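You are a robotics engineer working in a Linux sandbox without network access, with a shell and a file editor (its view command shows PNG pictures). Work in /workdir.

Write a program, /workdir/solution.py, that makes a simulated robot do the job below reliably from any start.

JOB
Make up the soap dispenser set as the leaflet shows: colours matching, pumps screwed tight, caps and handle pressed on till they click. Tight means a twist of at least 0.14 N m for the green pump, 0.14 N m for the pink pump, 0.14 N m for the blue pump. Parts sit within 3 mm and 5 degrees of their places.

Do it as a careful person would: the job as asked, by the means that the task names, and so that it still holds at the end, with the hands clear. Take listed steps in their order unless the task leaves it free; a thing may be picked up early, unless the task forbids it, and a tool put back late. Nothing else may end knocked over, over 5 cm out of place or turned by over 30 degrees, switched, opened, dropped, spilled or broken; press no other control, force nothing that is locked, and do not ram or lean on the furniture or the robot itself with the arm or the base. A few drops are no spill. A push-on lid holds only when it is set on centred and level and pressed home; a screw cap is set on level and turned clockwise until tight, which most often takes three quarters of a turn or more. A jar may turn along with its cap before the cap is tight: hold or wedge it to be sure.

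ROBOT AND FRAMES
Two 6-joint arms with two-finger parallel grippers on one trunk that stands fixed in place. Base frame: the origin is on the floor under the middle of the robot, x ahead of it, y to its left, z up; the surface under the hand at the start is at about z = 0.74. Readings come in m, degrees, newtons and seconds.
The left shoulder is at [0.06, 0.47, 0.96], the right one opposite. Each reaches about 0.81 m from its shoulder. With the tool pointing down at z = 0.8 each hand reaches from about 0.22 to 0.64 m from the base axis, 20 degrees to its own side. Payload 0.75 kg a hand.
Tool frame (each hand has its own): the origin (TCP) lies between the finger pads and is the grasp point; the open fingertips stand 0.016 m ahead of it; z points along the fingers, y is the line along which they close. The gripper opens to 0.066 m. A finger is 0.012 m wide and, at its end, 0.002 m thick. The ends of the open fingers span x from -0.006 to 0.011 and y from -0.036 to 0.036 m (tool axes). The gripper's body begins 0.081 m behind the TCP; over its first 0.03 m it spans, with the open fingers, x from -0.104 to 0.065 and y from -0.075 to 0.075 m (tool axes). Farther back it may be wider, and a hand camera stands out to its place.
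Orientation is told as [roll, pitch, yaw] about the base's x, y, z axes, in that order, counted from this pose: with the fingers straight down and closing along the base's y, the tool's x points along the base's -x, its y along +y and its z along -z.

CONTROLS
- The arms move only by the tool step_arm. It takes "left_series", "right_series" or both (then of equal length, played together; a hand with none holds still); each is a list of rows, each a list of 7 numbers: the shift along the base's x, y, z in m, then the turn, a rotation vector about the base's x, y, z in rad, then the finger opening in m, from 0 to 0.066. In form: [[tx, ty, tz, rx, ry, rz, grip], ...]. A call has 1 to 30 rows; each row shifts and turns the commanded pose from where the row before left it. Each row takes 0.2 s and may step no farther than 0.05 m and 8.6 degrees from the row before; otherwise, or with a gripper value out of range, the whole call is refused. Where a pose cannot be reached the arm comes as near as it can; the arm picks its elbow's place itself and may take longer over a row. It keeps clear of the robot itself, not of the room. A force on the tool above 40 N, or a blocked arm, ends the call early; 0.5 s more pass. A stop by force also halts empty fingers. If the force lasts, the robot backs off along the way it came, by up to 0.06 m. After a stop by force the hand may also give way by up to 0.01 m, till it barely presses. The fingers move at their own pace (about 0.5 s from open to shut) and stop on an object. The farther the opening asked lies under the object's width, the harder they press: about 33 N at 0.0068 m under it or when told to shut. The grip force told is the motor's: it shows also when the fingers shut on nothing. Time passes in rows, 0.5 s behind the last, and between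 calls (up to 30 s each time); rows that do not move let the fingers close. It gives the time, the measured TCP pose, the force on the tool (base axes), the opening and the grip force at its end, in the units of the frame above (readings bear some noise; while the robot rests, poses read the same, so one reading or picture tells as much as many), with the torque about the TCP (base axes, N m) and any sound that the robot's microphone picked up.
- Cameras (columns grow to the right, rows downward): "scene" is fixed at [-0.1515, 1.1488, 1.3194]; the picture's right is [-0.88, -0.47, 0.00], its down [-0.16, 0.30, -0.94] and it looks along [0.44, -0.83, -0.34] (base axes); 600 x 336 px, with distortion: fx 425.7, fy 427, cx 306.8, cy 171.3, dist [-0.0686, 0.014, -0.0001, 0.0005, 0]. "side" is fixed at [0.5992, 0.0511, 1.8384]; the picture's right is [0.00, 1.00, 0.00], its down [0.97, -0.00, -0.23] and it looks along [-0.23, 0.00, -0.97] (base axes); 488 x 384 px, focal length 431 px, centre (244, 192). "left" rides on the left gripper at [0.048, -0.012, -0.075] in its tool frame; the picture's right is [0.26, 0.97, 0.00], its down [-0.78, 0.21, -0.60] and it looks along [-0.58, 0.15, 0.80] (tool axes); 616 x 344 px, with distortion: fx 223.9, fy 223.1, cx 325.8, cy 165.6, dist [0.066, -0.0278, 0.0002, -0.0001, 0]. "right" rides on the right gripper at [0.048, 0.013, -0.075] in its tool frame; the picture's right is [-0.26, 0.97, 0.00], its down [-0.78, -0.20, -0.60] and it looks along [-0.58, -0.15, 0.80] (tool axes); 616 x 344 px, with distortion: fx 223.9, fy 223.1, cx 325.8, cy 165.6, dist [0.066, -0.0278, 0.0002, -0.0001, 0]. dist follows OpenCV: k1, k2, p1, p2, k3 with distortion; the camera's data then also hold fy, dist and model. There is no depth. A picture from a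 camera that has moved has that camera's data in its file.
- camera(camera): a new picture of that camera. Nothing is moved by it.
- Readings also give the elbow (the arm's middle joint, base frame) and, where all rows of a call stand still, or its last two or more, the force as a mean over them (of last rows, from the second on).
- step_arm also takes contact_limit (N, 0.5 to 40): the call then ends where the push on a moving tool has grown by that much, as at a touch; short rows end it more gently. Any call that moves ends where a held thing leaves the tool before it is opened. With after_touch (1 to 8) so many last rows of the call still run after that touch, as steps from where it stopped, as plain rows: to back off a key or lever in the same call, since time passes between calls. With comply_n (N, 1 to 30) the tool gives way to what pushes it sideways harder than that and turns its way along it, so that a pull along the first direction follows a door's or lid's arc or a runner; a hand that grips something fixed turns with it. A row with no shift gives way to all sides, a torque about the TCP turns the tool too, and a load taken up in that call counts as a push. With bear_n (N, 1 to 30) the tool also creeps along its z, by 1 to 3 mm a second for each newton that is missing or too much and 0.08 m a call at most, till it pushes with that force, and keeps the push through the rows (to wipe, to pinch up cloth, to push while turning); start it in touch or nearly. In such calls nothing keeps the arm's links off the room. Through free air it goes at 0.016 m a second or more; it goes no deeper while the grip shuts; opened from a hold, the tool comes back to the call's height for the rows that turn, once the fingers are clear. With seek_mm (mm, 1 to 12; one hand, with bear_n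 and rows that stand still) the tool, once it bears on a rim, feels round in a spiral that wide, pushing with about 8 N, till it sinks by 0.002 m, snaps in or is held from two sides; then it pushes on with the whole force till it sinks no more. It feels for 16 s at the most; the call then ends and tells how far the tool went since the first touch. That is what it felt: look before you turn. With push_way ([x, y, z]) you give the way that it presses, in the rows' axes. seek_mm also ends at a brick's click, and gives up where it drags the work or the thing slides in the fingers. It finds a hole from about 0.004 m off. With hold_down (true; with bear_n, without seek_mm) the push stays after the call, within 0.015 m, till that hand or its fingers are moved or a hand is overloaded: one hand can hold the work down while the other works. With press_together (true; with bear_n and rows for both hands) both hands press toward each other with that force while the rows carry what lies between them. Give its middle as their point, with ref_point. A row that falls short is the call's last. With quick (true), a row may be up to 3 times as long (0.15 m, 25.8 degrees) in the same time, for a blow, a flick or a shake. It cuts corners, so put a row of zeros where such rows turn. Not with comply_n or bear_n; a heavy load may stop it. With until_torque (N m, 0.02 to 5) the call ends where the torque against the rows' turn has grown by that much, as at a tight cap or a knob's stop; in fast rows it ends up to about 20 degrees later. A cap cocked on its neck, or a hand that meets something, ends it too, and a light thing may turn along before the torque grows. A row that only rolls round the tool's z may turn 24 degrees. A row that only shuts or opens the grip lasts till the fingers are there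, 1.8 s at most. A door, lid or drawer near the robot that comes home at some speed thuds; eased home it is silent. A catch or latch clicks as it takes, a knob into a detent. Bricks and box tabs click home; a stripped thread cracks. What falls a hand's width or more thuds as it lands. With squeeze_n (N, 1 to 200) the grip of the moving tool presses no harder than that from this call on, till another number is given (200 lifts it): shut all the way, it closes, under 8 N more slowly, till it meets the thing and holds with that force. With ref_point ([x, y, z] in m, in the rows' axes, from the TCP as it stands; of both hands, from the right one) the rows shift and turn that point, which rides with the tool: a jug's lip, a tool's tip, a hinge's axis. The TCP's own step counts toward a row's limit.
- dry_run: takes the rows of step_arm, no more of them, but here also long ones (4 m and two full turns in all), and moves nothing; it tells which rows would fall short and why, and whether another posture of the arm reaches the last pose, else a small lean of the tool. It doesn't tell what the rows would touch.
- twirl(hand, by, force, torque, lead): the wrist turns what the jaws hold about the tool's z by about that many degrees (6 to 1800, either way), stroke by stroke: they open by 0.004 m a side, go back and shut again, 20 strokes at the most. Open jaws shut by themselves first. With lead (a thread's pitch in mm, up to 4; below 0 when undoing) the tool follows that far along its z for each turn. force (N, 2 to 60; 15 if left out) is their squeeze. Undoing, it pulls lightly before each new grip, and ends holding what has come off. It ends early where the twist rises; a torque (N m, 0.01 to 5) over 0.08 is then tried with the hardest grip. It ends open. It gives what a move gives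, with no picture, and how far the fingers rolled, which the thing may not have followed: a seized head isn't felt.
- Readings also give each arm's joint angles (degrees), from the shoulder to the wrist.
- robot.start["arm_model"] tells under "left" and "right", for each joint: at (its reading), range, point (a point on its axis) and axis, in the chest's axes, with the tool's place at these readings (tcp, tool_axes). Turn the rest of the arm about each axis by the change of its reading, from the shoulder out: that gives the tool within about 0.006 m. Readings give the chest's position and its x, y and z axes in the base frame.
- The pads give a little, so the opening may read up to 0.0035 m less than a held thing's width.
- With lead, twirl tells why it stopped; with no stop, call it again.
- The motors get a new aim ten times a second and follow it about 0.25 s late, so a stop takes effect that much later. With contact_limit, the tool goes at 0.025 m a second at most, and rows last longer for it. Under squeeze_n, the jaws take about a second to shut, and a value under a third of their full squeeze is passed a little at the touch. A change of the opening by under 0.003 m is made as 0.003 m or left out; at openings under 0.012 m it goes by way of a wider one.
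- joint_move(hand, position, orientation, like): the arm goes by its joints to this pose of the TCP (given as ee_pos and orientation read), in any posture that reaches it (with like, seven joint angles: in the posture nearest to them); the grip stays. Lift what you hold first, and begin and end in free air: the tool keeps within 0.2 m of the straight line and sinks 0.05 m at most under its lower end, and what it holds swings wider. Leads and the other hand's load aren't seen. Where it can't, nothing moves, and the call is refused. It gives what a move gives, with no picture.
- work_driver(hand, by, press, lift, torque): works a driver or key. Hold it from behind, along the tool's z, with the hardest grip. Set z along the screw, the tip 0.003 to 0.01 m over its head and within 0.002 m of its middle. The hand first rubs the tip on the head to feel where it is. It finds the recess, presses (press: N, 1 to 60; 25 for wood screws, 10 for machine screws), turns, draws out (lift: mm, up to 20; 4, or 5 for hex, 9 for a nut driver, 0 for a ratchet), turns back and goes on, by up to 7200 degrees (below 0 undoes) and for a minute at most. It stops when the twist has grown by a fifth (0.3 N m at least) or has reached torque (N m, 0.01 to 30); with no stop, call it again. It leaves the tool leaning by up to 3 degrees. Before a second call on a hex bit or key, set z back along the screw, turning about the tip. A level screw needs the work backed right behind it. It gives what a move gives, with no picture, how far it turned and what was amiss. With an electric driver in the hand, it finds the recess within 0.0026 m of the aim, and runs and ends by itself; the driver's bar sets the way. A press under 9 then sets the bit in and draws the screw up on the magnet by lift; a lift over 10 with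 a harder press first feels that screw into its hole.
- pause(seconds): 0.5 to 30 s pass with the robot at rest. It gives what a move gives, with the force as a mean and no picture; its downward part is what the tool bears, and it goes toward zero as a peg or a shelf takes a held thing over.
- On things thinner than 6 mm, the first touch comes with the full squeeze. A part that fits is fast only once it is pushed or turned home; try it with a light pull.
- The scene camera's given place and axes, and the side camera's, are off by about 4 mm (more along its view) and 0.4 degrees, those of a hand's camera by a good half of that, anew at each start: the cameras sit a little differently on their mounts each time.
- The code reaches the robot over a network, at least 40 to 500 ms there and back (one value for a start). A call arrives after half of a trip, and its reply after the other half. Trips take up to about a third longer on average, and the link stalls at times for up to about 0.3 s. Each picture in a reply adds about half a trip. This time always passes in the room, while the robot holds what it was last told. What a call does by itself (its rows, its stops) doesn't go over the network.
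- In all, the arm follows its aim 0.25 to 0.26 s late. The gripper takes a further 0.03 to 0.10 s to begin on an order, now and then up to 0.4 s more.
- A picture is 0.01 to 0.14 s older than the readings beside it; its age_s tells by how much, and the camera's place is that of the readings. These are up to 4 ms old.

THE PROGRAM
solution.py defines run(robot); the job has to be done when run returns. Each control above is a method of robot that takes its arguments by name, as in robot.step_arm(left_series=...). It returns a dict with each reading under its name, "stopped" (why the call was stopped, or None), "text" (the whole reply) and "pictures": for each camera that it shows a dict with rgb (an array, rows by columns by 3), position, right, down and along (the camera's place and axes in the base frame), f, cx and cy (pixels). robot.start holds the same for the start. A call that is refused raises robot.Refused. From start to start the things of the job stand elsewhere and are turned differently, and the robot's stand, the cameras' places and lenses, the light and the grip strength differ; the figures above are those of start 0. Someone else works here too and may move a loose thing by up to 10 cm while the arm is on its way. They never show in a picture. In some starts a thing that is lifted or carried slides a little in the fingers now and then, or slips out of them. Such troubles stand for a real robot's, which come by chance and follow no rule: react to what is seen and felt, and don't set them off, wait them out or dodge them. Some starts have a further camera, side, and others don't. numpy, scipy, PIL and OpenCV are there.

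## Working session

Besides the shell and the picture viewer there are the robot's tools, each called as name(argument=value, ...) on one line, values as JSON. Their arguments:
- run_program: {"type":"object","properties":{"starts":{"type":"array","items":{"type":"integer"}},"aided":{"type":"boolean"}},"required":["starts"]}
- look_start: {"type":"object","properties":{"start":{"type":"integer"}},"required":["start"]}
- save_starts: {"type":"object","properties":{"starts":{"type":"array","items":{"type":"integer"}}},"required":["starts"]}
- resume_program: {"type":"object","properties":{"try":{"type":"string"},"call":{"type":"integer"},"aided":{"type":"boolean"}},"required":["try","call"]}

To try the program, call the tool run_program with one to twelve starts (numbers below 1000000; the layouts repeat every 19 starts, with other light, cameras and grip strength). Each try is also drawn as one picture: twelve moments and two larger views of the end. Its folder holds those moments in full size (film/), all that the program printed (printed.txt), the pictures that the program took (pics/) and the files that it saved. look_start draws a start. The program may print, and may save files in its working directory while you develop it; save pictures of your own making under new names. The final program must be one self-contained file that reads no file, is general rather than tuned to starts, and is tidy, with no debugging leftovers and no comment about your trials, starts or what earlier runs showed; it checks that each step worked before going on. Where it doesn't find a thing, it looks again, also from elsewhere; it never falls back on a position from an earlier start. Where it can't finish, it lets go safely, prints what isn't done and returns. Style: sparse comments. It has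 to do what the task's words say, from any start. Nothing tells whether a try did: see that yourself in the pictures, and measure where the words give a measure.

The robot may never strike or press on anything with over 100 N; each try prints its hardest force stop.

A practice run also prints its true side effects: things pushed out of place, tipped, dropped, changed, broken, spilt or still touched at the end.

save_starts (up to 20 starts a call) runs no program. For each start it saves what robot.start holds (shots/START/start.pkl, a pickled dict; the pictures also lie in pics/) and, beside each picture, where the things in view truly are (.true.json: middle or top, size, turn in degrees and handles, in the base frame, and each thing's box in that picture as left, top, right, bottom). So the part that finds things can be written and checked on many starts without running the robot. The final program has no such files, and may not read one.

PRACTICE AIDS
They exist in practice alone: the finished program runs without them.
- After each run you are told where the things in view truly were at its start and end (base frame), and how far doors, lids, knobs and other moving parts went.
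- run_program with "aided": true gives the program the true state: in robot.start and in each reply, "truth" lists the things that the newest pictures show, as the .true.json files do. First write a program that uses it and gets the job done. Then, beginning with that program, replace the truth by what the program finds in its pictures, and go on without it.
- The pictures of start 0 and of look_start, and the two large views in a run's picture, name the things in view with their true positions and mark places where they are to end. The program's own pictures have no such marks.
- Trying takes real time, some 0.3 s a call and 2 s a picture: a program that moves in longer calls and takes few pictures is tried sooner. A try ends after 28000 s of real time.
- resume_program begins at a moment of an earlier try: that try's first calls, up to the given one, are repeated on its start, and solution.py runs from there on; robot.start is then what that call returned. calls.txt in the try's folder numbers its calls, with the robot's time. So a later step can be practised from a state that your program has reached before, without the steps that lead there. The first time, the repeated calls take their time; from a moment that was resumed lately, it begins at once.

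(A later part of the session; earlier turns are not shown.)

```bash
cd /workdir && cat dev/p3_shape.py dev/p4_parts.py dev/p5_view.py
```

```text
# ---------------------------------------------------------------- shapes (sizes given in mm)

class Box:
    def __init__(self, stuff, x, y, z, traced=True):
        self.stuff, self.traced = stuff, traced
        low, high = np.sort(np.array([x, y, z], float)).T * MM
        self.place, self.half = pose((low + high) / 2), (high - low) / 2
        self.reach = norm(self.half)

    def hit(self, eye, rays):
        rays = np.where(np.abs(rays) < 1e-9, 1e-9, rays)
        a, b = (-self.half - eye) / rays, (self.half - eye) / rays
        enter, leave = np.minimum(a, b).max(1), np.maximum(a, b).min(1)
        return np.where((enter <= leave) & (enter > 0), enter, np.inf)

    def distance(self, points):
        d = np.abs(points) - self.half
        return norm(np.maximum(d, 0)) + np.minimum(d.max(-1), 0)

    def skin(self):
        return np.stack(np.meshgrid(*[(-1, 0, 1)] * 3), -1).reshape(-1, 3) * self.half

    def outline(self, eye, step):
        """Points and tangents of the silhouette as seen from eye."""
        points, tangents = [np.zeros((0, 3))], [np.zeros((0, 3))]
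        for k in range(3):
            i, j = (k + 1) % 3, (k + 2) % 3
            count = int(2 * self.half[k] / step)
            for si, sj in ((1, 1), (1, -1), (-1, 1), (-1, -1)):
                if count and (si * eye[i] > self.half[i]) != (sj * eye[j] > self.half[j]):
                    p = np.zeros((count, 3))
                    p[:, i], p[:, j] = si, sj
                    p[:, k] = (2 * np.arange(count) + 1) / count - 1
                    points.append(p * self.half)
                    tangents.append(np.tile(np.eye(3)[k], (count, 1)))
        return np.vstack(points), np.vstack(tangents)


class Cone:
    """A cylinder or a cut cone between two points; a bare number is a height on the z axis."""

    def __init__(self, stuff, a, b, radius, end_radius=None, traced=True):
        self.stuff, self.traced = stuff, traced
        a, b = (np.array([0, 0, p] if np.isscalar(p) else p, float) * MM for p in (a, b))
        z = unit(b - a)
        y = unit(np.cross(z, EX))
        self.place = pose((a + b) / 2, np.array([np.cross(y, z), y, z]).T)
        self.half = norm(b - a) / 2
        end_radius = radius if end_radius is None else end_radius
        self.radius = (radius + end_radius) / 2 * MM
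        self.taper = (end_radius - radius) * MM / (2 * self.half)
        self.reach = np.hypot(self.half, max(radius, end_radius) * MM)

    def hit(self, eye, rays):
        r, k = self.radius + self.taper * eye[2], self.taper
        dz = np.where(np.abs(rays[:, 2]) < 1e-9, 1e-9, rays[:, 2])
        a = rays[:, 0] ** 2 + rays[:, 1] ** 2 - (k * dz) ** 2 + 1e-12
        b = rays[:, :2] @ eye[:2] - r * k * dz
        root = b * b - a * (eye[:2] @ eye[:2] - r * r)
        t = (-b - np.sqrt(np.maximum(root, 0))) / a
        best = np.where((root > 0) & (t > 0) & (np.abs(eye[2] + t * dz) <= self.half), t, np.inf)
        end = np.sign(eye[2]) * self.half
        t = (end - eye[2]) / dz
        inside = norm(eye[:2] + t[:, None] * rays[:, :2]) <= self.radius + k * end
        return np.minimum(best, np.where(inside & (t > 0), t, np.inf))

    def distance(self, points):
        z = points[..., 2]
        side = norm(points[..., :2]) - self.radius - self.taper * np.clip(z, -self.half, self.half)
        end = np.abs(z) - self.half
        return np.hypot(np.maximum(side, 0), np.maximum(end, 0)) + np.minimum(np.maximum(side, end), 0)

    def skin(self):
        z, angle = np.meshgrid(np.linspace(-self.half, self.half, int(self.half / 0.012) + 2),
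                               np.linspace(0, 2 * np.pi, 8 if self.radius > 7 * MM else 3, endpoint=False))
        r = self.radius + self.taper * z
        return np.stack([r * np.cos(angle), r * np.sin(angle), z], -1).reshape(-1, 3)

    def outline(self, eye, step):
        points, tangents = [np.zeros((0, 3))], [np.zeros((0, 3))]
        off, level = norm(eye[:2]), self.radius + self.taper * eye[2]
        count = int(2 * self.half / step + 0.5)
        if count and off > abs(level):
            z = ((2 * np.arange(count) + 1) / count - 1) * self.half
            for sign in (1, -1):
                angle = np.arctan2(eye[1], eye[0]) + sign * np.arccos(level / off)
                out = np.array([np.cos(angle), np.sin(angle), 0])
                points.append(np.outer(self.radius + self.taper * z, out) + np.outer(z, EZ))
                tangents.append(np.tile(EZ + self.taper * out, (count, 1)))
        for sign in (1, -1):
            r = self.radius + sign * self.taper * self.half
            angle = np.linspace(0, 2 * np.pi, int(2 * np.pi * r / step) + 3, endpoint=False)
            out = np.c_[np.cos(angle), np.sin(angle), 0 * angle]
            out = out[(out @ eye > level) != (sign * eye[2] > self.half)]
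            points.append(out * r + EZ * sign * self.half)
            tangents.append(np.cross(EZ, out))
        return np.vstack(points), np.vstack(tangents)


# ---------------------------------------------------------------- the set
# The board's frame lies on its surface under the carrier's middle hole, x away from the pocket.

COLOURS = ("green", "pink", "blue")
HOLE_Y = {"green": 58.0, "pink": 0.0, "blue": -58.0}
LEG_Y = 98.0
RACK_X, RACK_Y, RACK_TOP = 110.0, (-200.0, -275.0, -350.0), 88.0
TICKET_STAND, HANDLE_STAND = (150.0, 20.0), (145.0, 270.0)


def board_solids():
    solids = [Box("board", (-105, 255), (-450, 450), (-9, 0)),
              Box("wood", (80, 140), (-390, -160), (80, RACK_TOP)),
              Box("wood", (80, 140), (-390, -380), (0, 80)),
              Box("wood", (80, 140), (-170, -160), (0, 80))]
    (tx, ty), (hx, hy) = TICKET_STAND, HANDLE_STAND
    for s in (1, -1):
        solids += [Box("wood", (tx + s * 2, tx + s * 9.5), (ty - 25, ty + 25), (0, 8)),
                   Box("wood", (hx - 13.3, hx + 13.3), (hy + s * (LEG_Y - 13.3), hy + s * (LEG_Y + 13.3)), (0, 30))]
    return solids


def surround_solids():
    """The table, and the room behind the board that the leaflet takes."""
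    return [Box("none", (-300, 700), (-900, 900), (-60, -9))] + [
        Box("none", (x, 600), (-380, 380), (0, z)) for x, z in ((280, 50), (315, 110), (355, 180), (400, 280))]


def carrier_solids():
    solids = [Box("wood", (-44.8, 32.8), (-107.7, 107.7), (0.5, 6)),
              Box("wood", (-32.8, 32.8), (-90.8, 90.8), (6, 34)),
              Box("wood", (-42.5, -32), (-38, 38), (6, 20))]
    solids += [Cone("hole", (0, y, 33.9), (0, y, 34.05), 25.4) for y in HOLE_Y.values()]
    return solids + [Box("wood", (-7.1, 7.1), (s * 90, s * 105), (6, 34)) for s in (1, -1)]


def bottle_solids(colour):
    return [Cone(colour, 0.5, 3, 23, 24.7), Cone(colour, 3, 85, 24.7), Cone(colour, 85, 90, 24.7, 22.7),
            Cone(colour, 90, 93, 22.7, 17), Cone(colour, 93, 106, 16.8), Cone("hole", 105.9, 106.05, 14)]


def pump_solids(colour):
    """The origin is in the middle of the collar's lower rim; the nozzle points along -x."""
    return [Cone(colour, 0, 16.8, 20.3), Cone(colour, 16.8, 24, 16, 15.4), Cone("white", 24, 40, 6),
            Cone("white", 40, 49.5, 10.5), Box("white", (-14.5, -8), (-4.5, 4.5), (42, 48.5), traced=False),
            Cone("grey", -16, 0, 11, traced=False), Cone("grey", -30, -16, 3, 11, traced=False),
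            Cone("grey", -77, -30, 2.5, traced=False)]


def cap_solids(colour):
    return [Cone(colour, 0.3, 34.2, 17.8), Cone(colour, 34.2, 37, 17.8, 15)]


def ticket_solids():
    return [Box("ticket", (-1.5, 1.5), (-34.8, 34.8), (0.3, 42))]


def handle_solids():
    solids = [Cone("wood", (0, -44, 180.5), (0, 44, 180.5), 8.8)]
    for s in (1, -1):
        solids += [Cone("steel", (0, s * 44, 180.5), (0, s * 86, 180.5), 3),
                   Cone("steel", (0, s * 86, 180.5), (0, s * LEG_Y, 167), 4, traced=False),
                   Cone("steel", (0, s * LEG_Y, 0), (0, s * LEG_Y, 167), 3)]
    return solids


# The ways in which a part can rest on a flat surface, and at how many headings each is looked for.
RESTS = {"bottle": [(pose(), 1), (pose(EZ * 25 * MM, about_y(90 * DEG)), 24)],
         "cap": [(pose(), 1), (pose(EZ * 18 * MM, about_y(90 * DEG)), 12)]}

# One finger in tool axes, y counted from the pad: three convex pieces, and three straight edges.
FINGER = [np.array(piece) * MM for piece in (
    [(8, -0.3, 15), (-0.6, -0.3, 15), (8.3, 1.7, 17.3), (-0.6, 1.7, 17), (-24.3, 6.1, -51), (-26, 7, -62),
     (-26, 27, -62), (18.4, 21.4, -31), (18.4, 4, -31), (15, 27, -62)],
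    [(15 + 11.5 * np.cos(a), y, -50 + 12 * np.sin(a)) for a in np.linspace(-1.5, 1.5, 7) for y in (6, 27)],
    [(x, y, z) for x in (-24, 18.5) for y in (7, 27) for z in (-57, -76)])]
FINGER_EDGES = [((8.02, -0.26, 14.87), (-0.57, -0.34, 14.81), np.linspace(0.25, 0.75, 4)),
                ((-0.57, -0.34, 14.81), (-24.22, 6.09, -51.29), np.linspace(0.05, 0.85, 24)),
                ((8.32, 1.61, 17.31), (18.42, 21.39, -31.38), np.linspace(0.05, 0.7, 16))]
# The gripper's body, its cameras and the wrist as balls: x, y, z, radius.
PALM = np.array([(x, y, -99, 20) for x in (-22, 8) for y in range(-58, 59, 23)]
                + [(46, y, -92, 22) for y in (-16, 16)] + [(x, y, -116, 24) for x in (-84, -52) for y in (-10, 10)]
                + [(0, 0, z, 46) for z in (-135, -170, -205)]) * MM
PLINTH = Box("none", (-500, 150), (-700, 700), (0, 860))


def finger_pieces(width):
    return [(piece + EY * width / 2) * (1, side, 1) for piece in FINGER for side in (1, -1)]


def finger_points(width):
    """Points along the fingers' long edges and their backs."""
    edges = [np.linspace(FINGER[0][i], FINGER[0][j], 7) for i, j in ((0, 8), (1, 4), (2, 7), (3, 6))]
    points = np.vstack(edges + [(edges[2] + edges[3]) / 2, FINGER[1][::3]])
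    return np.vstack([(points + EY * width / 2) * (1, side, 1) for side in (1, -1)])


# ---------------------------------------------------------------- pictures

STUFFS = ["none", "board", "hole", "white", "grey", "steel", "wood", "ticket", "green", "pink", "blue"]
STUFF = {name: index for index, name in enumerate(STUFFS)}
BOARD_TINT = np.array([0.88, 1.0, 1.05])
# hue, its tolerance (degrees) and the least saturation, with the board taken as neutral
HUES = {"wood": (32, 20, 0.3), "ticket": (25, 45, 0.6), "green": (135, 40, 0.25),
        "pink": (342, 22, 0.22), "blue": (217, 28, 0.3)}


class View:
    """One picture, with a soft mask for each colour."""

    def __init__(self, picture, tint=BOARD_TINT):
        axes = np.array([picture["right"], picture["down"], picture["along"]], float).T
        u, _, v = np.linalg.svd(axes)
        self.told = pose(picture["position"], u @ v)
        self.focal = np.array([picture["f"], picture.get("fy", picture["f"])])
        self.centre = np.array([picture["cx"], picture["cy"]])
        self.dist = np.array(picture.get("dist", np.zeros(5)), float)
        self.raw = cv2.GaussianBlur(np.asarray(picture["rgb"], np.float32), (0, 0), 0.6)
        self.size = np.array(self.raw.shape[1::-1])
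        self.widest = 1.1 * np.sum((np.maximum(self.centre, self.size - self.centre) / self.focal) ** 2)
        self.clear = np.zeros(self.raw.shape[:2], np.float32)
        self.clear[2:-2, 2:-2] = 1
        self.balance(tint)

    def balance(self, tint):
        rgb = self.raw / np.float32(tint / tint[1])
        self.rgb, self.light = rgb, rgb.mean(2)
        hue, saturation, value = cv2.split(cv2.cvtColor(cv2.GaussianBlur(rgb, (0, 0), 0.6), cv2.COLOR_RGB2HSV))
        saturation = saturation * value / (value + 6)
        self.saturation = saturation
        self.masks = {}
        for name, (middle, spread, least) in HUES.items():
            off = np.abs((hue - middle + 180) % 360 - 180)
            self.masks[name] = np.clip((spread - off) / 8 + 0.5, 0, 1) * np.clip((saturation - least) / 0.12 + 0.5, 0, 1)

    def neutral_tint(self):
        grey = (self.saturation < 0.22) & (self.light > 0.6 * np.median(self.light[self.clear > 0])) & (self.clear > 0)
        return np.median(self.raw[grey] / self.raw[grey][:, 1:2], 0) if grey.sum() > 3000 else BOARD_TINT

    def blank(self, image, camera, points, rim=4):
        """Zero the image where the convex body with these corners appears."""
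        if ((points - camera[:3, 3]) @ camera[:3, 2]).max() > 0.02:
            hull = cv2.convexHull(np.int32(np.round(self.project(camera, points))))
            cv2.fillConvexPoly(image, hull, 0)
            cv2.polylines(image, [hull], True, 0, rim)

    def project(self, camera, points):
        local = (np.asarray(points) - camera[:3, 3]) @ camera[:3, :3]
        depth = np.maximum(local[..., 2], 1e-4)
        x, y = local[..., 0] / depth, local[..., 1] / depth
        r2 = x * x + y * y
        k1, k2, p1, p2, _ = self.dist
        near = np.minimum(r2, self.widest)
        scale = 1 + k1 * near + k2 * near ** 2
        inside = r2 < self.widest
        flat = np.stack([x * scale + inside * (2 * p1 * x * y + p2 * (r2 + 2 * x * x)),
                         y * scale + inside * (2 * p2 * x * y + p1 * (r2 + 2 * y * y))], -1)
        return np.clip(flat * self.focal + self.centre, -9000, 9000)

    def rays(self, camera, pixels):
        K = np.array([[self.focal[0], 0, self.centre[0]], [0, self.focal[1], self.centre[1]], [0, 0, 1]])
        flat = cv2.undistortPoints(np.asarray(pixels, float).reshape(-1, 1, 2), K, self.dist).reshape(-1, 2)
        return unit(np.c_[flat, np.ones(len(flat))]) @ camera[:3, :3].T


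def sample(image, pixels):
    flat = np.float32(pixels).reshape(-1, 2)
    grid = np.zeros((len(flat) // 1024 + 1, 1024, 2), np.float32)
    grid.reshape(-1, 2)[:len(flat)] = flat
    values = cv2.remap(image, grid, None, cv2.INTER_LINEAR).reshape(-1, *image.shape[2:])
    return values[:len(flat)].reshape(np.shape(pixels)[:-1] + image.shape[2:])


def cast(placed, eye, rays):
    """Index and distance of the first solid on each ray; placed lists (owner, solid, pose)."""
    first, depth = np.full(len(rays), -1), np.full(len(rays), np.inf)
    for index, (_, solid, T) in enumerate(placed):
        to_middle = T[:3, 3] - eye
        outside = to_middle @ to_middle - solid.reach ** 2
        near = np.flatnonzero(rays @ to_middle > np.sqrt(outside)) if outside > 0 else np.arange(len(rays))
        if len(near):
            t = solid.hit(-to_middle @ T[:3, :3], rays[near] @ T[:3, :3])
            closer = t < depth[near]
            first[near[closer]], depth[near[closer]] = index, t[closer]
    return first, depth


class Edges:
    """Sample points on the visible outlines, with the stuff expected on either side."""

    def __init__(self, view, camera, placed, spacing=4.0):
        eye, focal = camera[:3, 3], view.focal[0]
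        points, normals, solids = [np.zeros((0, 3))], [np.zeros((0, 3))], [np.zeros(0, int)]
        for index, (_, solid, T) in enumerate(placed):
            to_middle = T[:3, 3] - eye
            if solid.traced and to_middle @ camera[:3, 2] > 0.45 * norm(to_middle) - solid.reach:
                step = spacing * max(norm(to_middle), 0.08) / focal * (2 if solid.stuff == "board" else 1)
                p, t = solid.outline(-to_middle @ T[:3, :3], step)
                p = apply(T, p)
                n = unit(np.cross(t @ T[:3, :3].T, p - eye))
                points.append(p)
                normals.append(n * np.sign(-n @ to_middle)[:, None])
                solids.append(np.full(len(p), index))
        self.point, self.normal, self.solid = np.vstack(points), np.vstack(normals), np.hstack(solids)
        self.keep(sample(view.clear, view.project(camera, self.point)) > 0.99)
        reach = norm(self.point - eye)
        rays = (self.point - eye) / reach[:, None]
        offsets = np.array([-1.8, -0.15, 0.15, 2.5]) / focal
        first, depth = cast(placed, eye, (rays + offsets[:, None, None] * self.normal).reshape(-1, 3))
        first, depth = first.reshape(4, -1), depth.reshape(4, -1)
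        stuffs = np.array([STUFF[solid.stuff] for _, solid, _ in placed] + [0])
        self.inner, self.outer = stuffs[self.solid], stuffs[first[2]]
        self.keep((stuffs[first[0]] == self.inner) & (stuffs[first[1]] == self.inner)
                  & (np.abs(depth[1] - reach) < 8 * MM) & (depth[2] > reach - 2 * MM)
                  & (self.outer != self.inner) & (stuffs[first[3]] == self.outer))

    def keep(self, which):
        for name, values in vars(self).items():
            setattr(self, name, values[which])

    def measure(self, view, camera, span):
        """Find each edge within span pixels; shift is the angle from the model to it along the normal."""
        eye = camera[:3, 3]
        reach = norm(self.point - eye)[:, None]
        pixel = view.project(camera, self.point)
        across = view.project(camera, self.point + 1e-3 * reach * self.normal) - pixel
        along = unit(view.project(camera, self.point + 1e-3 * np.cross(self.normal, self.point - eye)) - pixel)
        self.per_pixel = 1e-3 / np.maximum(norm(across), 1e-6)
        span = np.broadcast_to(span, len(pixel))
        half = int(2 * np.max(span, initial=1)) + 6
        steps = np.arange(-half, half + 1) / 2
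        line = pixel[:, None] + steps[:, None] * unit(across)[:, None]
        band = line + np.array([-1.2, 0, 1.2])[:, None, None, None] * along[:, None]
        inside, outside = slice(0, -8), slice(8, None)
        rgb = sample(view.rgb, band).mean(0)
        level = (rgb[:, inside] + rgb[:, outside]).mean(2) / 2 + 8
        change = rgb[:, 6:-2] - rgb[:, 2:-6]
        lighter = change.mean(2)
        hole = self.inner == STUFF["hole"]
        slope = np.where(hole[:, None], lighter, norm(change - 0.6 * lighter[..., None]))
        fits = np.ones_like(slope)
        plain = self.inner < STUFF["wood"]
        for name in HUES:
            for sign, rows in ((1, self.inner == STUFF[name]), (-1, plain & (self.outer == STUFF[name]))):
                if name == "wood" and sign < 0:
                    rows = rows | (self.inner == STUFF["board"])
                if rows.any():
                    mask = sample(view.masks[name], band[:, rows]).mean(0)
                    fits[rows] = np.where(hole[rows, None], mask[:, outside], sign * (mask[:, inside] - mask[:, outside]))
        clear = sample(view.clear, line) > 0.99
        strength = slope / level
        peak = np.zeros_like(slope, bool)
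        peak[:, 1:-1] = (slope[:, 1:-1] >= slope[:, :-2]) & (slope[:, 1:-1] > slope[:, 2:])
        steps = steps[4:-4]
        usable = peak & clear[:, inside] & clear[:, outside] & (fits > 0.3) & (strength > 0.07)
        usable &= np.abs(steps) <= span[:, None]
        score = usable * np.abs(strength) * fits * np.exp(-(steps / span[:, None]) ** 2)
        best = np.clip(score.argmax(1), 1, len(steps) - 2)
        rows = np.arange(len(best))
        a, b, c = (slope[rows, best + k] for k in (-1, 0, 1))
        self.found = score[rows, best] > 0
        self.shift = self.found * (steps[best] + 0.25 * (a - c) / np.minimum(a - 2 * b + c, -1e-6)) * self.per_pixel


def fit_mount(view, nominal, width):
    """The camera's true place on its gripper, from the fingers' edges in the picture."""
    points, tangents, middles = [], [], []
    for side in (1, -1):
        for a, b, shares in FINGER_EDGES:
            a, b, middle = ((np.array(p) * MM + EY * width / 2) * (1, side, 1) for p in (a, b, (2, 6, -7)))
            points += [a + share * (b - a) for share in shares]
            tangents += [b - a] * len(shares)
            middles += [middle] * len(shares)
    points, offset, prior = np.array(points), np.zeros(6), np.diag(spread(2.3, 0.23) ** -2.0)
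    rows = np.arange(len(points))
    for span in (25, 20, 12, 8, 5, 3, 3):
        camera = nudge(nominal, offset)
        pixel = view.project(camera, points)
        along = unit(view.project(camera, points + 1e-3 * np.array(tangents)) - pixel)
        across = along[:, ::-1] * (1, -1)
        across *= np.sign(((pixel - view.project(camera, middles)) * across).sum(1))[:, None]
        steps = np.arange(-2 * span - 3, 2 * span + 4) / 2
        line = pixel[:, None] + steps[:, None] * across[:, None]
        light = np.mean([sample(view.light, line + k * along[:, None]) for k in (-1.5, 0, 1.5)], 0)
        rise = light[:, 4:] - light[:, :-4]
        contrast = rise / (light[:, 4:] + light[:, :-4] + 10) * (light[:, :-4] > 1)
        best = np.clip(contrast.argmax(1), 1, rise.shape[1] - 2)
        for _ in range(3):
            best = np.minimum(best + (rise[rows, best + 1] > rise[rows, best]), rise.shape[1] - 2)
        a, b, c = (rise[rows, best + k] for k in (-1, 0, 1))
        miss = steps[best + 2] + np.clip(0.25 * (a - c) / np.minimum(a - 2 * b + c, -1e-6), -0.5, 0.5)
        weight = (contrast[rows, best] > 0.15) / (1 + (4 * miss / span) ** 2) ** 2
        J = np.array([((view.project(nudge(nominal, offset + e * 1e-5), points) - pixel) * across).sum(1) * 1e5
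                      for e in np.eye(6)])
        offset += np.linalg.solve(J * weight @ J.T + prior, J @ (weight * miss) - prior @ offset)
    return nudge(nominal, offset)
```

```bash
cd /workdir && cat dev/p6_world.py dev/p7_move.py dev/p8_dbg.py
```

```text
# ---------------------------------------------------------------- what is where

class Belief:
    """One Gaussian over the arms' errors and the poses of all things."""

    def __init__(self):
        self.x, self.P = np.zeros(0), np.zeros((0, 0))

    def reserve(self, deviations):
        slots = slice(len(self.x), len(self.x) + 6)
        self.x, self.P = np.pad(self.x, (0, 6)), np.pad(self.P, (0, 6))
        self.P[slots, slots] = np.diag(np.square(deviations))
        return slots


class Thing:
    """A rigid body that rides on a parent: the board, another part or a hand."""

    def __init__(self, belief, kind, solids, colour=None):
        self.belief, self.kind, self.solids, self.colour = belief, kind, solids, colour
        self.name = f"{colour} {kind}" if colour in COLOURS else kind
        self.slots = belief.reserve(np.zeros(6))
        self.parent = self.local = None
        self.skin = np.vstack([apply(solid.place, solid.skin()) for solid in solids])

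    @property
    def known(self):
        return self.local is not None

    def place(self, postures=None):
        T = self.local @ small(self.belief.x[self.slots])
        return self.parent.place(postures) @ T if self.parent else T

    def motion(self, postures=None):
        """How the body moves, as a twist in the base frame, with each number of the belief."""
        S = self.parent.motion(postures) if self.parent else np.zeros((6, len(self.belief.x)))
        S[:, self.slots] = adjoint(self.place(postures))
        return S

    def put(self, parent, local, deviations):
        self.parent, self.local = parent, local
        self.belief.x[self.slots] = self.belief.P[self.slots] = self.belief.P[:, self.slots] = 0
        self.loosen(deviations)

    def forget(self):
        self.put(None, None, np.zeros(6))

    def loosen(self, deviations, about=None):
        A = np.eye(6) if about is None else adjoint(inv(self.place()) @ about)
        self.belief.P[self.slots, self.slots] += A * np.square(deviations) @ A.T

    def attach(self, parent):
        """Ride on another parent from now on, without moving."""
        T, F = self.place(), np.eye(len(self.belief.x))
        F[self.slots] = adjoint(inv(T)) @ (self.motion() - parent.motion())
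        self.belief.P = F @ self.belief.P @ F.T
        self.belief.x[self.slots] = 0
        self.parent, self.local = parent, inv(parent.place()) @ T


class Hand(Arm):
    """An arm whose true pose differs from its readings by joint, base and tool errors."""

    def __init__(self, link, side, belief):
        super().__init__(link, side)
        self.belief, self.sign = belief, 1 if side == "left" else -1
        self.joint_slots = belief.reserve(np.array([0.8, 0.6, 0.6, 2.0, 2.0, 2.2]) * DEG)
        self.base_slots = belief.reserve(spread((3, 3, 1.5), (0.3, 0.4, 0)))
        self.tool_slots = belief.reserve(spread((0.5, 0.5, 0.7), (0.12, 0.12, 0)))
        view = View(link.read["pictures"][side])
        self.nominal = inv(self.chain.forward(self.q)) @ view.told
        self.mount = fit_mount(view, self.nominal, self.width)
        for piece in finger_pieces(self.width):
            view.blank(view.clear, self.mount, piece)
        self.open_view, self.tint = view, BOARD_TINT

    def base(self):
        return pose(self.chain.shoulder) @ small(self.belief.x[self.base_slots]) @ pose(-self.chain.shoulder)

    def place_at(self, q):
        x = self.belief.x
        return self.base() @ self.chain.forward(q + x[self.joint_slots]) @ small(x[self.tool_slots])

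    def place(self, postures=None):
        return self.place_at(postures[self.side] if postures else self.q)

    def motion(self, postures=None):
        q = postures[self.side] if postures else self.q
        T, S = self.place_at(q), np.zeros((6, len(self.belief.x)))
        S[:, self.joint_slots] = adjoint(pose(T[:3, 3])) @ self.chain.jacobian(q + self.belief.x[self.joint_slots])
        S[:, self.base_slots] = adjoint(pose(self.chain.shoulder))
        S[:, self.tool_slots] = adjoint(T)
        return S

    def solve(self, T, spare=0.0):
        """The joint readings at which the tool truly is at T, with spare room to the limits; or None."""
        x = self.belief.x
        q = self.chain.inverse(inv(self.base()) @ T @ inv(small(x[self.tool_slots])), -5 * DEG)
        if q is None:
            return None
        q = q - x[self.joint_slots]
        room = min((q - self.chain.low).min(), (self.chain.high - q).min(), q[4] - 8 * DEG, q[2] - self.chain.crook - 6 * DEG)
        return q if room > spare + 0.5 * DEG else None

    def balls(self, q):
        """Palm and forearm as x, y, z, radius."""
        _, elbow, wrist, _ = self.chain.frames(q)
        return np.vstack([np.c_[apply(self.place_at(q), PALM[:, :3]), PALM[:, 3]],
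                          np.c_[np.linspace(wrist, elbow, 7), np.full(7, 0.045)]])


class Shot:
    """A picture from a hand's camera and both arms' postures at that time."""

    def __init__(self, hand, picture, hands):
        self.hand, self.view = hand, View(picture, hand.tint)
        self.postures = {other.side: other.q for other in hands}
        self.number = hand.link.calls  # DBG
        q = hand.q
        J = hand.chain.jacobian(q) * spread(1, 0.2)[:, None] ** -1
        miss = between(hand.chain.forward(q), self.view.told @ inv(hand.nominal)) / spread(1, 0.2)
        self.postures[hand.side] = q + np.linalg.solve(J.T @ J + np.eye(6) / DEG ** 2, J.T @ miss)
        camera = self.camera
        for other in hands:
            T = other.place(self.postures)
            for piece in finger_pieces(other.width):
                points = apply(T, piece)
                if other is hand or ((points - camera[:3, 3]) @ camera[:3, 2]).min() > 0.02:
                    self.view.blank(self.view.clear, camera, points)
            for *centre, radius in other.balls(other.q) if other is not hand else []:
                if (centre - camera[:3, 3]) @ camera[:3, 2] > radius + 0.02:
                    self.view.blank(self.view.clear, camera, centre + 1.2 * radius * np.r_[np.eye(3), -np.eye(3)])

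    @property
    def camera(self):
        return self.hand.place(self.postures) @ self.hand.mount


class World:
    """Keeps the belief in step with the pictures by fitting the things' outlines."""

    def __init__(self, link):
        self.link, self.belief = link, Belief()
        self.hands = [Hand(link, side, self.belief) for side in ("left", "right")]
        self.board = Thing(self.belief, "board", board_solids())
        self.carrier = Thing(self.belief, "carrier", carrier_solids(), "wood")
        self.ticket = Thing(self.belief, "ticket", ticket_solids(), "ticket")
        self.handle = Thing(self.belief, "handle", handle_solids(), "wood")
        self.bottles, self.pumps, self.caps = (
            {colour: Thing(self.belief, kind, solids(colour), colour) for colour in COLOURS}
            for kind, solids in (("bottle", bottle_solids), ("pump", pump_solids), ("cap", cap_solids)))
        self.things = [self.board, self.carrier, self.ticket, self.handle,
                       *self.bottles.values(), *self.pumps.values(), *self.caps.values()]

    def placed(self, postures=None):
        places = [(thing, thing.place(postures)) for thing in self.things if thing.known]
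        return [(thing, solid, T @ solid.place) for thing, T in places for solid in thing.solids]

    def shoot(self, hand):
        return Shot(hand, self.link.call("camera", camera=hand.side)["pictures"][hand.side], self.hands)

    def match(self, shot, trust):
        """Outline misses in pixels, their slopes over the belief, search spans, weights and owners."""
        camera, placed = shot.camera, self.placed(shot.postures)
        edges = Edges(shot.view, camera, placed)
        owners = np.array([self.things.index(thing) for thing, _, _ in placed])[edges.solid]
        pull = np.c_[edges.normal, np.cross(edges.point, edges.normal)] / norm(edges.point - camera[:3, 3])[:, None]
        eye_motion = shot.hand.motion(shot.postures)
        J = -pull @ eye_motion
        for index in np.unique(owners):
            J[owners == index] += pull[owners == index] @ self.things[index].motion(shot.postures)
        doubt = np.sqrt(np.abs((J @ self.belief.P * J).sum(1))) * shot.view.focal[0]
        span = 2.5 + trust * np.minimum(3 * doubt + 1, 26)
        edges.measure(shot.view, camera, span)
        jitter = -pull @ np.c_[eye_motion[:, shot.hand.joint_slots] * 0.05 * DEG, np.eye(6, 3) * 0.2 * MM]
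        weight = edges.found / (1 + np.bincount(edges.solid, minlength=1)[edges.solid] / 15)
        scale = 1 / edges.per_pixel
        return edges.shift * scale, np.c_[J, jitter] * scale[:, None], span, weight, owners

    def fit(self, shots, trusts=(1, 0.6, 0.3, 0.1, 0)):
        """Update the belief. Returns for each thing how many outline points were due and how many were met."""
        belief, prior = self.belief, self.belief.x.copy()
        n = len(prior)
        for trust in trusts:
            matches = [self.match(shot, trust) for shot in shots]
            left = [miss for miss, *_ in matches]
            for tight in (0.8, 0.5, 0.3, 0.3):
                H, b, jitters = np.zeros((n, n)), np.zeros(n), []
                for (miss, J, span, weight, _), rest in zip(matches, left):
                    weighted = J.T * (weight / (0.2 * span) ** 2 / (1 + (rest / (tight * span)) ** 2) ** 2)
                    A, g = weighted @ J, weighted @ miss
                    jitter = np.linalg.solve(A[n:, n:] + np.eye(9), np.c_[A[n:, :n], g[n:]])
                    H += A[:n, :n] - A[:n, n:] @ jitter[:, :n]
                    b += g[:n] - A[:n, n:] @ jitter[:, n]
                    jitters.append(jitter)
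                P = np.linalg.solve(np.eye(n) + belief.P @ H, belief.P)
                step = prior + P @ (b + H @ (belief.x - prior)) - belief.x
                left = [miss - J @ np.r_[step, jitter[:, n] - jitter[:, :n] @ step]
                        for (miss, J, *_), jitter in zip(matches, jitters)]
            belief.x = belief.x + step
        belief.P = (P + P.T) / 2
        owners = np.hstack([match[4] for match in matches])
        met = np.hstack([(match[3] > 0) & (np.abs(rest) < 1.2) for match, rest in zip(matches, left)])
        seen = {thing: (np.sum(owners == index), np.sum(met[owners == index])) for index, thing in enumerate(self.things)}
        dbg_fit(self, shots, seen)  # DBG
        return seen

    def find_board(self, shots):
        """Slide a plan of the grey board with its wooden fittings over a plan made from the pictures."""
        cell = 0.006
        grid = np.mgrid[0:1:cell, -0.95:0.95:cell, 0.76:0.77:1][..., 0].transpose(1, 2, 0)
        plan = np.zeros(grid.shape[:2], np.float32)
        for shot in shots:
            view = shot.view
            grey = (view.saturation < 0.2) & (view.light > 0.45 * np.median(view.light[view.clear > 0]))
            plan += sample((view.masks["wood"] - grey) * view.clear, view.project(shot.camera, grid))
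        plan = np.clip(plan, -2, 2)
        patch = np.mgrid[-0.18:0.33:cell, -0.53:0.53:cell, 0:1][..., 0].transpose(1, 2, 0)
        board, *fittings = [solid for solid in self.board.solids + self.carrier.solids if solid.stuff != "hole"]
        best = (-np.inf, None)
        for yaw in np.arange(-30, 31, 1.5) * DEG:
            local = (patch @ about_z(yaw))[..., :2]
            outside = [(np.abs(local - solid.place[:2, 3]) - solid.half[:2]).max(-1) for solid in [board] + fittings]
            nearest = np.min(outside[1:], 0)
            wood = np.minimum(-outside[0], nearest)
            template = np.where(wood < 0, outside[0] < 0.04, np.where(wood < 0.04, -1, -0.2))
            score = cv2.matchTemplate(plan, np.float32(template), cv2.TM_CCORR)
            i, j = np.unravel_index(score.argmax(), score.shape)
            if score[i, j] > best[0]:
                best = score[i, j], pose([*(grid[i, j] - patch[0, 0])[:2], 0.749], about_z(yaw))
        return best[1]

    def search(self, thing, shots):
        """Resting poses on the board or the table, best first, that put the thing on its colour in the pictures."""
        board, maps = self.board.place(), []
        for shot in shots:
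            view, camera = shot.view, shot.camera
            bare = np.median(view.light[(view.saturation < 0.2) & (view.clear > 0)])
            label = (view.saturation < 0.3) & (view.light > 1.2 * bare)
            evidence = (view.masks[thing.colour] + np.max([label] + [view.masks[c] for c in COLOURS], 0) - 1) * view.clear
            for other, solid, T in self.placed(shot.postures):
                if other is not thing and solid.stuff == thing.colour:
                    view.blank(evidence, camera, apply(T, solid.skin()), 6)
                elif solid.stuff == "wood":
                    hidden = np.ones_like(evidence)
                    view.blank(hidden, camera, apply(T, solid.skin()))
                    evidence = np.maximum(evidence, evidence * hidden)
            maps.append((evidence, view, camera))

        def votes(points):
            return np.array([sample(evidence, view.project(camera, apply(board, points))) for evidence, view, camera in maps])

        inner = np.vstack([apply(solid.place, solid.skin() * 0.85) for solid in thing.solids if solid.stuff == thing.colour])
        inner = inner[::len(inner) // 40 * 2 + 1]
        spots = np.mgrid[-0.16:0.34:0.005, -0.66:0.66:0.005, 0:1].reshape(3, -1).T
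        spots[:, 2] = -9 * MM * (self.board.solids[0].distance(spots - self.board.solids[0].place[:3, 3]) > MM)
        results = []
        for rest, turns in RESTS[thing.kind]:
            middle, found = apply(rest, inner).mean(0), []
            centred = votes(spots + EZ * middle[2])
            near = spots[(centred.max(0) > 0.5) & (centred.sum(0) > -0.5)]
            for yaw in np.arange(turns if len(near) else 0) * 2 * np.pi / turns:
                T = turn(EZ, yaw) @ pose(-middle * (1, 1, 0)) @ rest
                cast_votes = votes(near[:, None] + apply(T, inner))
                score = cast_votes.mean(2).sum(0) / (np.abs(cast_votes).mean(2).sum(0) + 0.4)
                score *= np.sqrt(np.maximum(cast_votes.max(0), 0).mean(1))
                found.append((score.max(), pose(near[score.argmax()]) @ T))
            results += sorted(found, key=lambda entry: -entry[0])[:3]
        dbg('search', thing.name, [(round(float(s), 2), *(T[:3, 3] / MM).round().tolist(), round(lean(T) / DEG)) for s, T in results[:3]])  # DBG
        return [T for score, T in results if score > max(0.25, 0.75 * max(score for score, _ in results))]

    def locate(self, thing, shots):
        """Find a loose part anew in these pictures; tells whether that worked."""
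        belief, best = self.belief, (0, None)
        thing.forget()
        kept = belief.P
        for T in self.search(thing, shots):
            belief.P = np.zeros_like(kept)
            self.lay(thing, T, 6)
            due, met = self.fit(shots)[thing]
            merit = met / (due + 10) + 0.05 * (lean(T) < 20 * DEG)
            if merit > max(0.55, best[0]):
                best = merit, inv(self.board.place()) @ thing.place()
        belief.P = kept
        thing.forget()
        if best[0]:
            self.lay(thing, best[1], 3)
        return thing.known

    def lay(self, thing, T, doubt):
        """Rest a part on the board or the table, known to some millimetres."""
        thing.put(self.board, T, spread(0.1, 0.1))
        lying = lean(T) > 20 * DEG
        thing.loosen(spread((doubt, doubt, 0.3), (0, 0, 2 * doubt * lying)), pose(apply(thing.place(), thing.skin.mean(0))))

    def take_stock(self, shots):
        """Find the board and what stands in its fittings; tells whether the pictures bear it out."""
        for hand in self.hands:
            views = [shot.view for shot in shots if shot.hand is hand]
            for _ in range(2):
                hand.tint = np.median([view.neutral_tint() for view in views], 0)
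                for view in views:
                    view.balance(hand.tint)
        self.board.put(None, self.find_board(shots), spread((15, 15, 2), (0.05, 0.05, 2)))
        self.carrier.put(self.board, pose(), spread((1, 1, 0), (0, 0, 0.5)))
        self.ticket.put(self.board, pose(np.r_[TICKET_STAND, 0] * MM), spread((0.5, 2, 0.1), (0.1, 1, 1)))
        self.handle.put(self.board, pose(np.r_[HANDLE_STAND, 0] * MM), spread((0.5, 0.5, 0.1), (0.1, 1, 0.2)))
        seen = self.fit(shots, (1, 1, 0.8, 0.6, 0.45, 0.3, 0.2, 0.1, 0))
        seats = [np.array([RACK_X, y, RACK_TOP]) * MM for y in RACK_Y]
        for colour, pump in self.pumps.items():
            collars = [apply(self.board.place(), seat + pump.skin[:16] * 0.8) for seat in seats]
            votes = sum(sample(shot.view.masks[colour], shot.view.project(shot.camera, collars)).mean(1) for shot in shots)
            pump.put(self.board, pose(seats[votes.argmax()]), spread((1.5, 1.5, 0.3), 0.3))
        return all(seen[thing][1] > max(0.5 * seen[thing][0], 60) for thing in (self.board, self.carrier))


# ---------------------------------------------------------------- moving

SURROUND = surround_solids()
SIGHT = unit(np.array([-0.4, 0.0, 1.0]))
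PINCH = np.array([0.8, 0.0, 11.0]) * MM
TRANSIT = 0.128  # this high over the board, a hand or its load passes over every loose part


def facing(yaw, tilt=0.0):
    """Tool axes with level jaws. A tilt above zero raises the fingers toward the heading yaw."""
    return about_z(yaw) @ about_y(-tilt) @ DOWN


def eased(count):
    return (1 - np.cos(np.pi * np.arange(1, count + 1) / count)) / 2


class Mover:
    """Collision-free travel and fine positioning."""

    def __init__(self, world):
        self.world, self.random = world, np.random.default_rng(0)

    def other(self, hand):
        return next(other for other in self.world.hands if other is not hand)

    def held(self, hand):
        return next((thing for thing in self.world.things if thing.parent is hand), None)

    def obstacles(self, hand, ignore=()):
        board = self.world.board
        solids = [(solid, T) for thing, solid, T in self.world.placed() if thing.parent is not hand and thing not in ignore]
        solids += [(solid, board.place() @ solid.place) for solid in SURROUND if board.known]
        return solids + [(PLINTH, PLINTH.place)]

    def clearance(self, hand, postures, obstacles, width=None, cargo=None, alone=False):
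        """Least distance to the obstacles for each posture; cargo lists points in tool axes."""
        points = finger_points(hand.width if width is None else width)
        points = points if cargo is None else np.vstack([points, cargo])
        balls = np.array([np.vstack([np.c_[apply(hand.place_at(q), points), np.zeros(len(points))], hand.balls(q)])
                          for q in postures])
        centres, radii = balls[..., :3], balls[..., 3]
        least = np.full(len(postures), 0.1)
        low, high = centres.min((0, 1)), centres.max((0, 1))
        for solid, T in obstacles:
            if norm(np.clip(T[:3, 3], low, high) - T[:3, 3]) < solid.reach + 0.09:
                least = np.minimum(least, (solid.distance((centres - T[:3, 3]) @ T[:3, :3]) - radii).min(1))
        if not alone:
            other = self.other(hand)
            tips = np.c_[apply(other.place(), [(0, 0, -0.045), (0, 0, -0.01)]), (0.065, 0.045)]
            for *centre, radius in np.vstack([other.balls(other.q), tips]):
                least = np.minimum(least, (norm(centres - centre) - radii).min(1) - radius - 0.015)
        return least

    def route(self, hand, goal):
        """Postures to pass through on the way to the goal posture, or None."""
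        start, obstacles, thing = hand.q, self.obstacles(hand), self.held(hand)
        cargo = apply(inv(hand.place()) @ thing.place(), thing.skin) if thing else None
        ends = [hand.place_at(q) for q in (start, goal)]
        at_ends = self.clearance(hand, [start, goal], obstacles, cargo=cargo)

        def free(a, b):
            path = np.linspace(a, b, int(self.length(a, b) / 0.02) + 2)
            need = np.min([room - 2 * MM + 0.1 * self.length(path, q) for room, q in zip(at_ends, (start, goal))], 0)
            return (self.clearance(hand, path, obstacles, cargo=cargo) > np.minimum(need, 0.022)).all()

        if self.world.board.known and norm((ends[0] - ends[1])[:2, 3]) > 0.04:
            lowest = [apply(T, cargo if thing else [PINCH])[:, 2].min() - self.world.board.place()[2, 3] for T in ends]
            vias = [self.above(hand, T, TRANSIT - low) for T, low in zip(ends, lowest) if low < TRANSIT - 0.01]
            if all(free(a, b) for a, b in zip([start] + vias, vias + [goal])):
                return vias + [goal]
        elif free(start, goal):
            return [goal]
        reached = [[start], [goal]]
        for attempt in range(160):
            end, size = attempt % 2, min(0.3 + attempt / 25, 1.5)
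            inward = unit((hand.chain.shoulder - ends[end][:3, 3]) * (1, 1, 0))
            shift = size * (self.random.uniform(0.02, 0.16) * EZ + self.random.uniform(0, 0.08) * inward
                            + self.random.normal(0, 0.04 * size, 3) * (1, 1, 0))
            via = hand.solve(pose(shift) @ ends[end], 4 * DEG)
            if via is not None and free(reached[end][0], via):
                reached[end].append(via)
                for far in sorted(reached[1 - end], key=lambda q: self.length(q, via))[:3] + reached[1 - end][3:][-1:]:
                    if free(via, far):
                        return ([far, via] if end else [via, far]) + [goal]
        return [goal] if free(start, goal) else None

    @staticmethod
    def above(hand, T, height):
        """The posture that lifts the tool straight up from T by as much of the height as the arm can."""
        postures = (hand.solve(raised(T, height * share), 6 * DEG * share - 0.4 * DEG) for share in (1, 0.75, 0.5, 0.25, 0))
        return next(q for q in postures if q is not None)

    @staticmethod
    def within_reach(hand, T):
        """T, with the hand leaning in about its fingertips if the arm would be at full stretch."""
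        axis = unit(np.cross(T[:3, 3] - hand.chain.shoulder, EZ))
        for angle in np.arange(40) * 0.5 * DEG:
            leaning = nudge(T @ pose(PINCH), np.r_[0, 0, 0, axis * angle]) @ pose(-PINCH)
            q = hand.solve(leaning)
            if q is not None and q[2] - hand.chain.crook > 20 * DEG:
                return leaning
        return T

    @staticmethod
    def length(a, b):
        return norm((a - b) * (0.5, 0.45, 0.35, 0.3, 0.3, 0.2))

    def travel(self, hand, T):
        goal = hand.solve(T)
        stations = None if goal is None else self.route(hand, goal)
        if stations is None:
            raise Trouble(f"the {hand.side} hand finds no free way")
        path = [hand.q]
        for q in stations:
            if self.length(path[-1], q) > MM:
                path += list(path[-1] + np.outer(eased(int(self.length(path[-1], q) / 0.03) + 2), q - path[-1]))
        if path[1:] and not hand.follow(path[1:], rest=2):
            raise Trouble(f"the {hand.side} hand was stopped on its way")
        dbg('travel', hand.side, len(stations), len(path), T[:3, 3] / MM, between(T, hand.place()) / spread(1, 1))  # DBG

    def line(self, hand, T, step=0.008, touching=False, **options):
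        """Straight to T; tells whether the move ran to its end."""
        start = hand.place_at(hand.goal if touching else hand.q)
        twist = between(start, T)
        count = int(max(norm(twist[:3]), norm(twist[3:]) * 0.1) / step) + 1
        path = [hand.solve(nudge(start, twist * share)) for share in np.arange(1, count + 1) / count]
        if any(q is None for q in path) or np.abs(np.diff([hand.q] + path, axis=0)).max() > 40 * DEG:
            raise Trouble(f"out of the {hand.side} hand's reach")
        return hand.follow(path, touching, **options)

    def correct(self, hand, T, point):
        """One step toward T, judged at a point in tool axes. The big joints reverse only if it pays."""
        q, now = hand.q, hand.place()
        weight = np.array([1, 1, 0.8, 0.055, 0.055, 0.08])
        J = weight[:, None] * adjoint(pose(-now[:3, :3] @ point)) @ hand.chain.jacobian(q + hand.belief.x[hand.joint_slots])
        miss, options = weight * between(now @ pose(point), T @ pose(point)), []
        for used in itertools.product((0, 1), repeat=3):
            step = np.linalg.lstsq(J * (used + (1, 1, 1)), miss, rcond=0.01)[0]
            reversing = step * hand.lag < -1e-8
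            options.append((norm(np.r_[J @ step - miss, 0.02 * step, reversing[:3] * (0.5 * MM, 1.8 * MM, 1.2 * MM)]), step))
        return hand.follow([q + min(options, key=lambda option: option[0])[1]])

    def settle(self, hand, T, tolerance=0.7 * MM, point=np.zeros(3), tries=9):
        """Come down to T in ever smaller steps; tells whether the hand got there."""
        for attempt in range(tries + 1):
            miss = between(hand.place() @ pose(point), T @ pose(point))
            dbg('   settle', (miss / spread(1, 1)).round(1))  # DBG
            if norm(miss[:2]) < tolerance and -max(tolerance, MM) < miss[2] < 2.5 * MM and norm(miss[3:]) < 1.5 * DEG:
                return True
            if attempt < tries:
                short = raised(T, 0.25 * max(0, -miss[2] - 3 * MM))
                if norm(miss[:3]) > 15 * MM or norm(miss[3:]) > 4 * DEG:
                    self.line(hand, short)
                else:
                    self.correct(hand, short, point)
        return False

    def gaze(self, hand, target, distance, yaw, tilt=0.0):
        """The tool pose from which the hand's camera sees the target just beyond the fingertips."""
        axes = facing(yaw, tilt)
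        return pose(target - axes @ (hand.mount[:3, 3] + distance * SIGHT), axes)

    def park(self, hand):
        self.travel(hand, pose((0.3, hand.sign * 0.5, 1.1), facing(0)))
def dbg_fit(world, shots, seen):  # DBG
    n = world.link.calls  # DBG
    dbg('fit', n, [s.hand.side[0] for s in shots], ' '.join(f"{''.join(w[:2] for w in t.name.split()) if t.colour in COLOURS else t.name[:4]}:{b}/{a}" for t, (a, b) in seen.items() if a > 4))  # DBG
    for i, s in enumerate(shots):  # DBG
        v, cam = s.view, s.camera  # DBG
        e = Edges(v, cam, world.placed(s.postures)); e.measure(v, cam, 3)  # DBG
        im = cv2.resize(np.clip(v.raw[:, :, ::-1] * 120 / np.percentile(v.raw, 80), 0, 255).astype(np.uint8), None, fx=2, fy=2, interpolation=cv2.INTER_CUBIC)  # DBG
        for u, f, d in zip(v.project(cam, e.point) * 2 + .5, e.found, e.shift / e.per_pixel):  # DBG
            cv2.circle(im, (int(round(u[0])), int(round(u[1]))), 1, (0, 0, 255) if not f else (0, 255, 255) if abs(d) < 1.2 else (255, 0, 255), -1)  # DBG
        os.makedirs('ov', exist_ok=True); cv2.imwrite(f'ov/{s.number:04d}{s.hand.side[0]}.jpg', im, [1, 88])  # DBG
def dbg_truth(world, *things):  # DBG
    tr = world.link.__dict__.setdefault('tr', {})  # DBG
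    if 'bottle carrier' not in tr: return  # DBG
    o = world.link.__dict__.setdefault('origin', np.r_[tr['bottle carrier']['centre'][:2], .749] + [.006, 0, 0])  # DBG
    for t in things:  # DBG
        u = tr.get({'ticket': 'price ticket', 'handle': 'carrying handle', 'carrier': 'bottle carrier'}.get(t.name, t.name))  # DBG
        if u and t.known:  # DBG
            T = inv(world.board.place()) @ t.place(); c = apply(T, np.array({'bottle': (0, 0, 53), 'cap': (0, 0, 18.5), 'pump': (0, 0, -14), 'ticket': (0, 0, 21), 'handle': (0, 0, 94.5), 'carrier': (-6, 0, 17)}[t.kind]) * MM)  # DBG
            dbg('  truth', t.name, 'true', (u['centre'] - o) / MM, 'tilt', u.get('tilt'), 'yaw', u.get('yaw'), 'est-true', ((c - u['centre'] + o) / MM).round(1), 'lean %.1f' % (lean(T) / DEG))  # DBG
def dbg_save(job, name):  # DBG
    import types  # DBG
    link = job.world.link; robot, link.robot = link.robot, None  # DBG
    class Pk(pickle.Pickler):  # DBG
        def persistent_id(self, o): return o.__name__ if isinstance(o, type) and globals().get(o.__name__) is o and o.__name__ != 'Rotation' else None  # DBG
    link.read.pop('pictures', None); Pk(open(f'ck_{link.calls}.pkl', 'wb')).dump(job); link.robot = robot  # DBG
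    dbg('CHECKPOINT', name, link.calls, 'time', link.read['time'], time.strftime('%H:%M:%S'))  # DBG
def dbg_load(robot, path):  # DBG
    class Un(pickle.Unpickler):  # DBG
        def persistent_load(self, n): return globals()[n]  # DBG
    job = Un(open('/workdir/runs/' + path, 'rb')).load(); job.world.link.robot = robot  # DBG
    return job  # DBG
def dbg_rel(world, pump):  # DBG
    t = {t['name']: t for t in world.link.read.get('truth') or []}; p, b = t.get(pump.name), t.get(pump.colour + ' bottle')  # DBG
    return f"[rel {(p['yaw'] - b['yaw']) % 360:.0f} dz {(p['centre'][2] - b['centre'][2]) / MM:.0f} label {(b['yaw'] + 270) % 360 - 180:.0f} tilt {b.get('tilt')} nozzle err {wrap(heading(pump.place()) - (p['yaw'] + 90) * DEG) / DEG:.0f}]" if p and b else ''  # DBG
```

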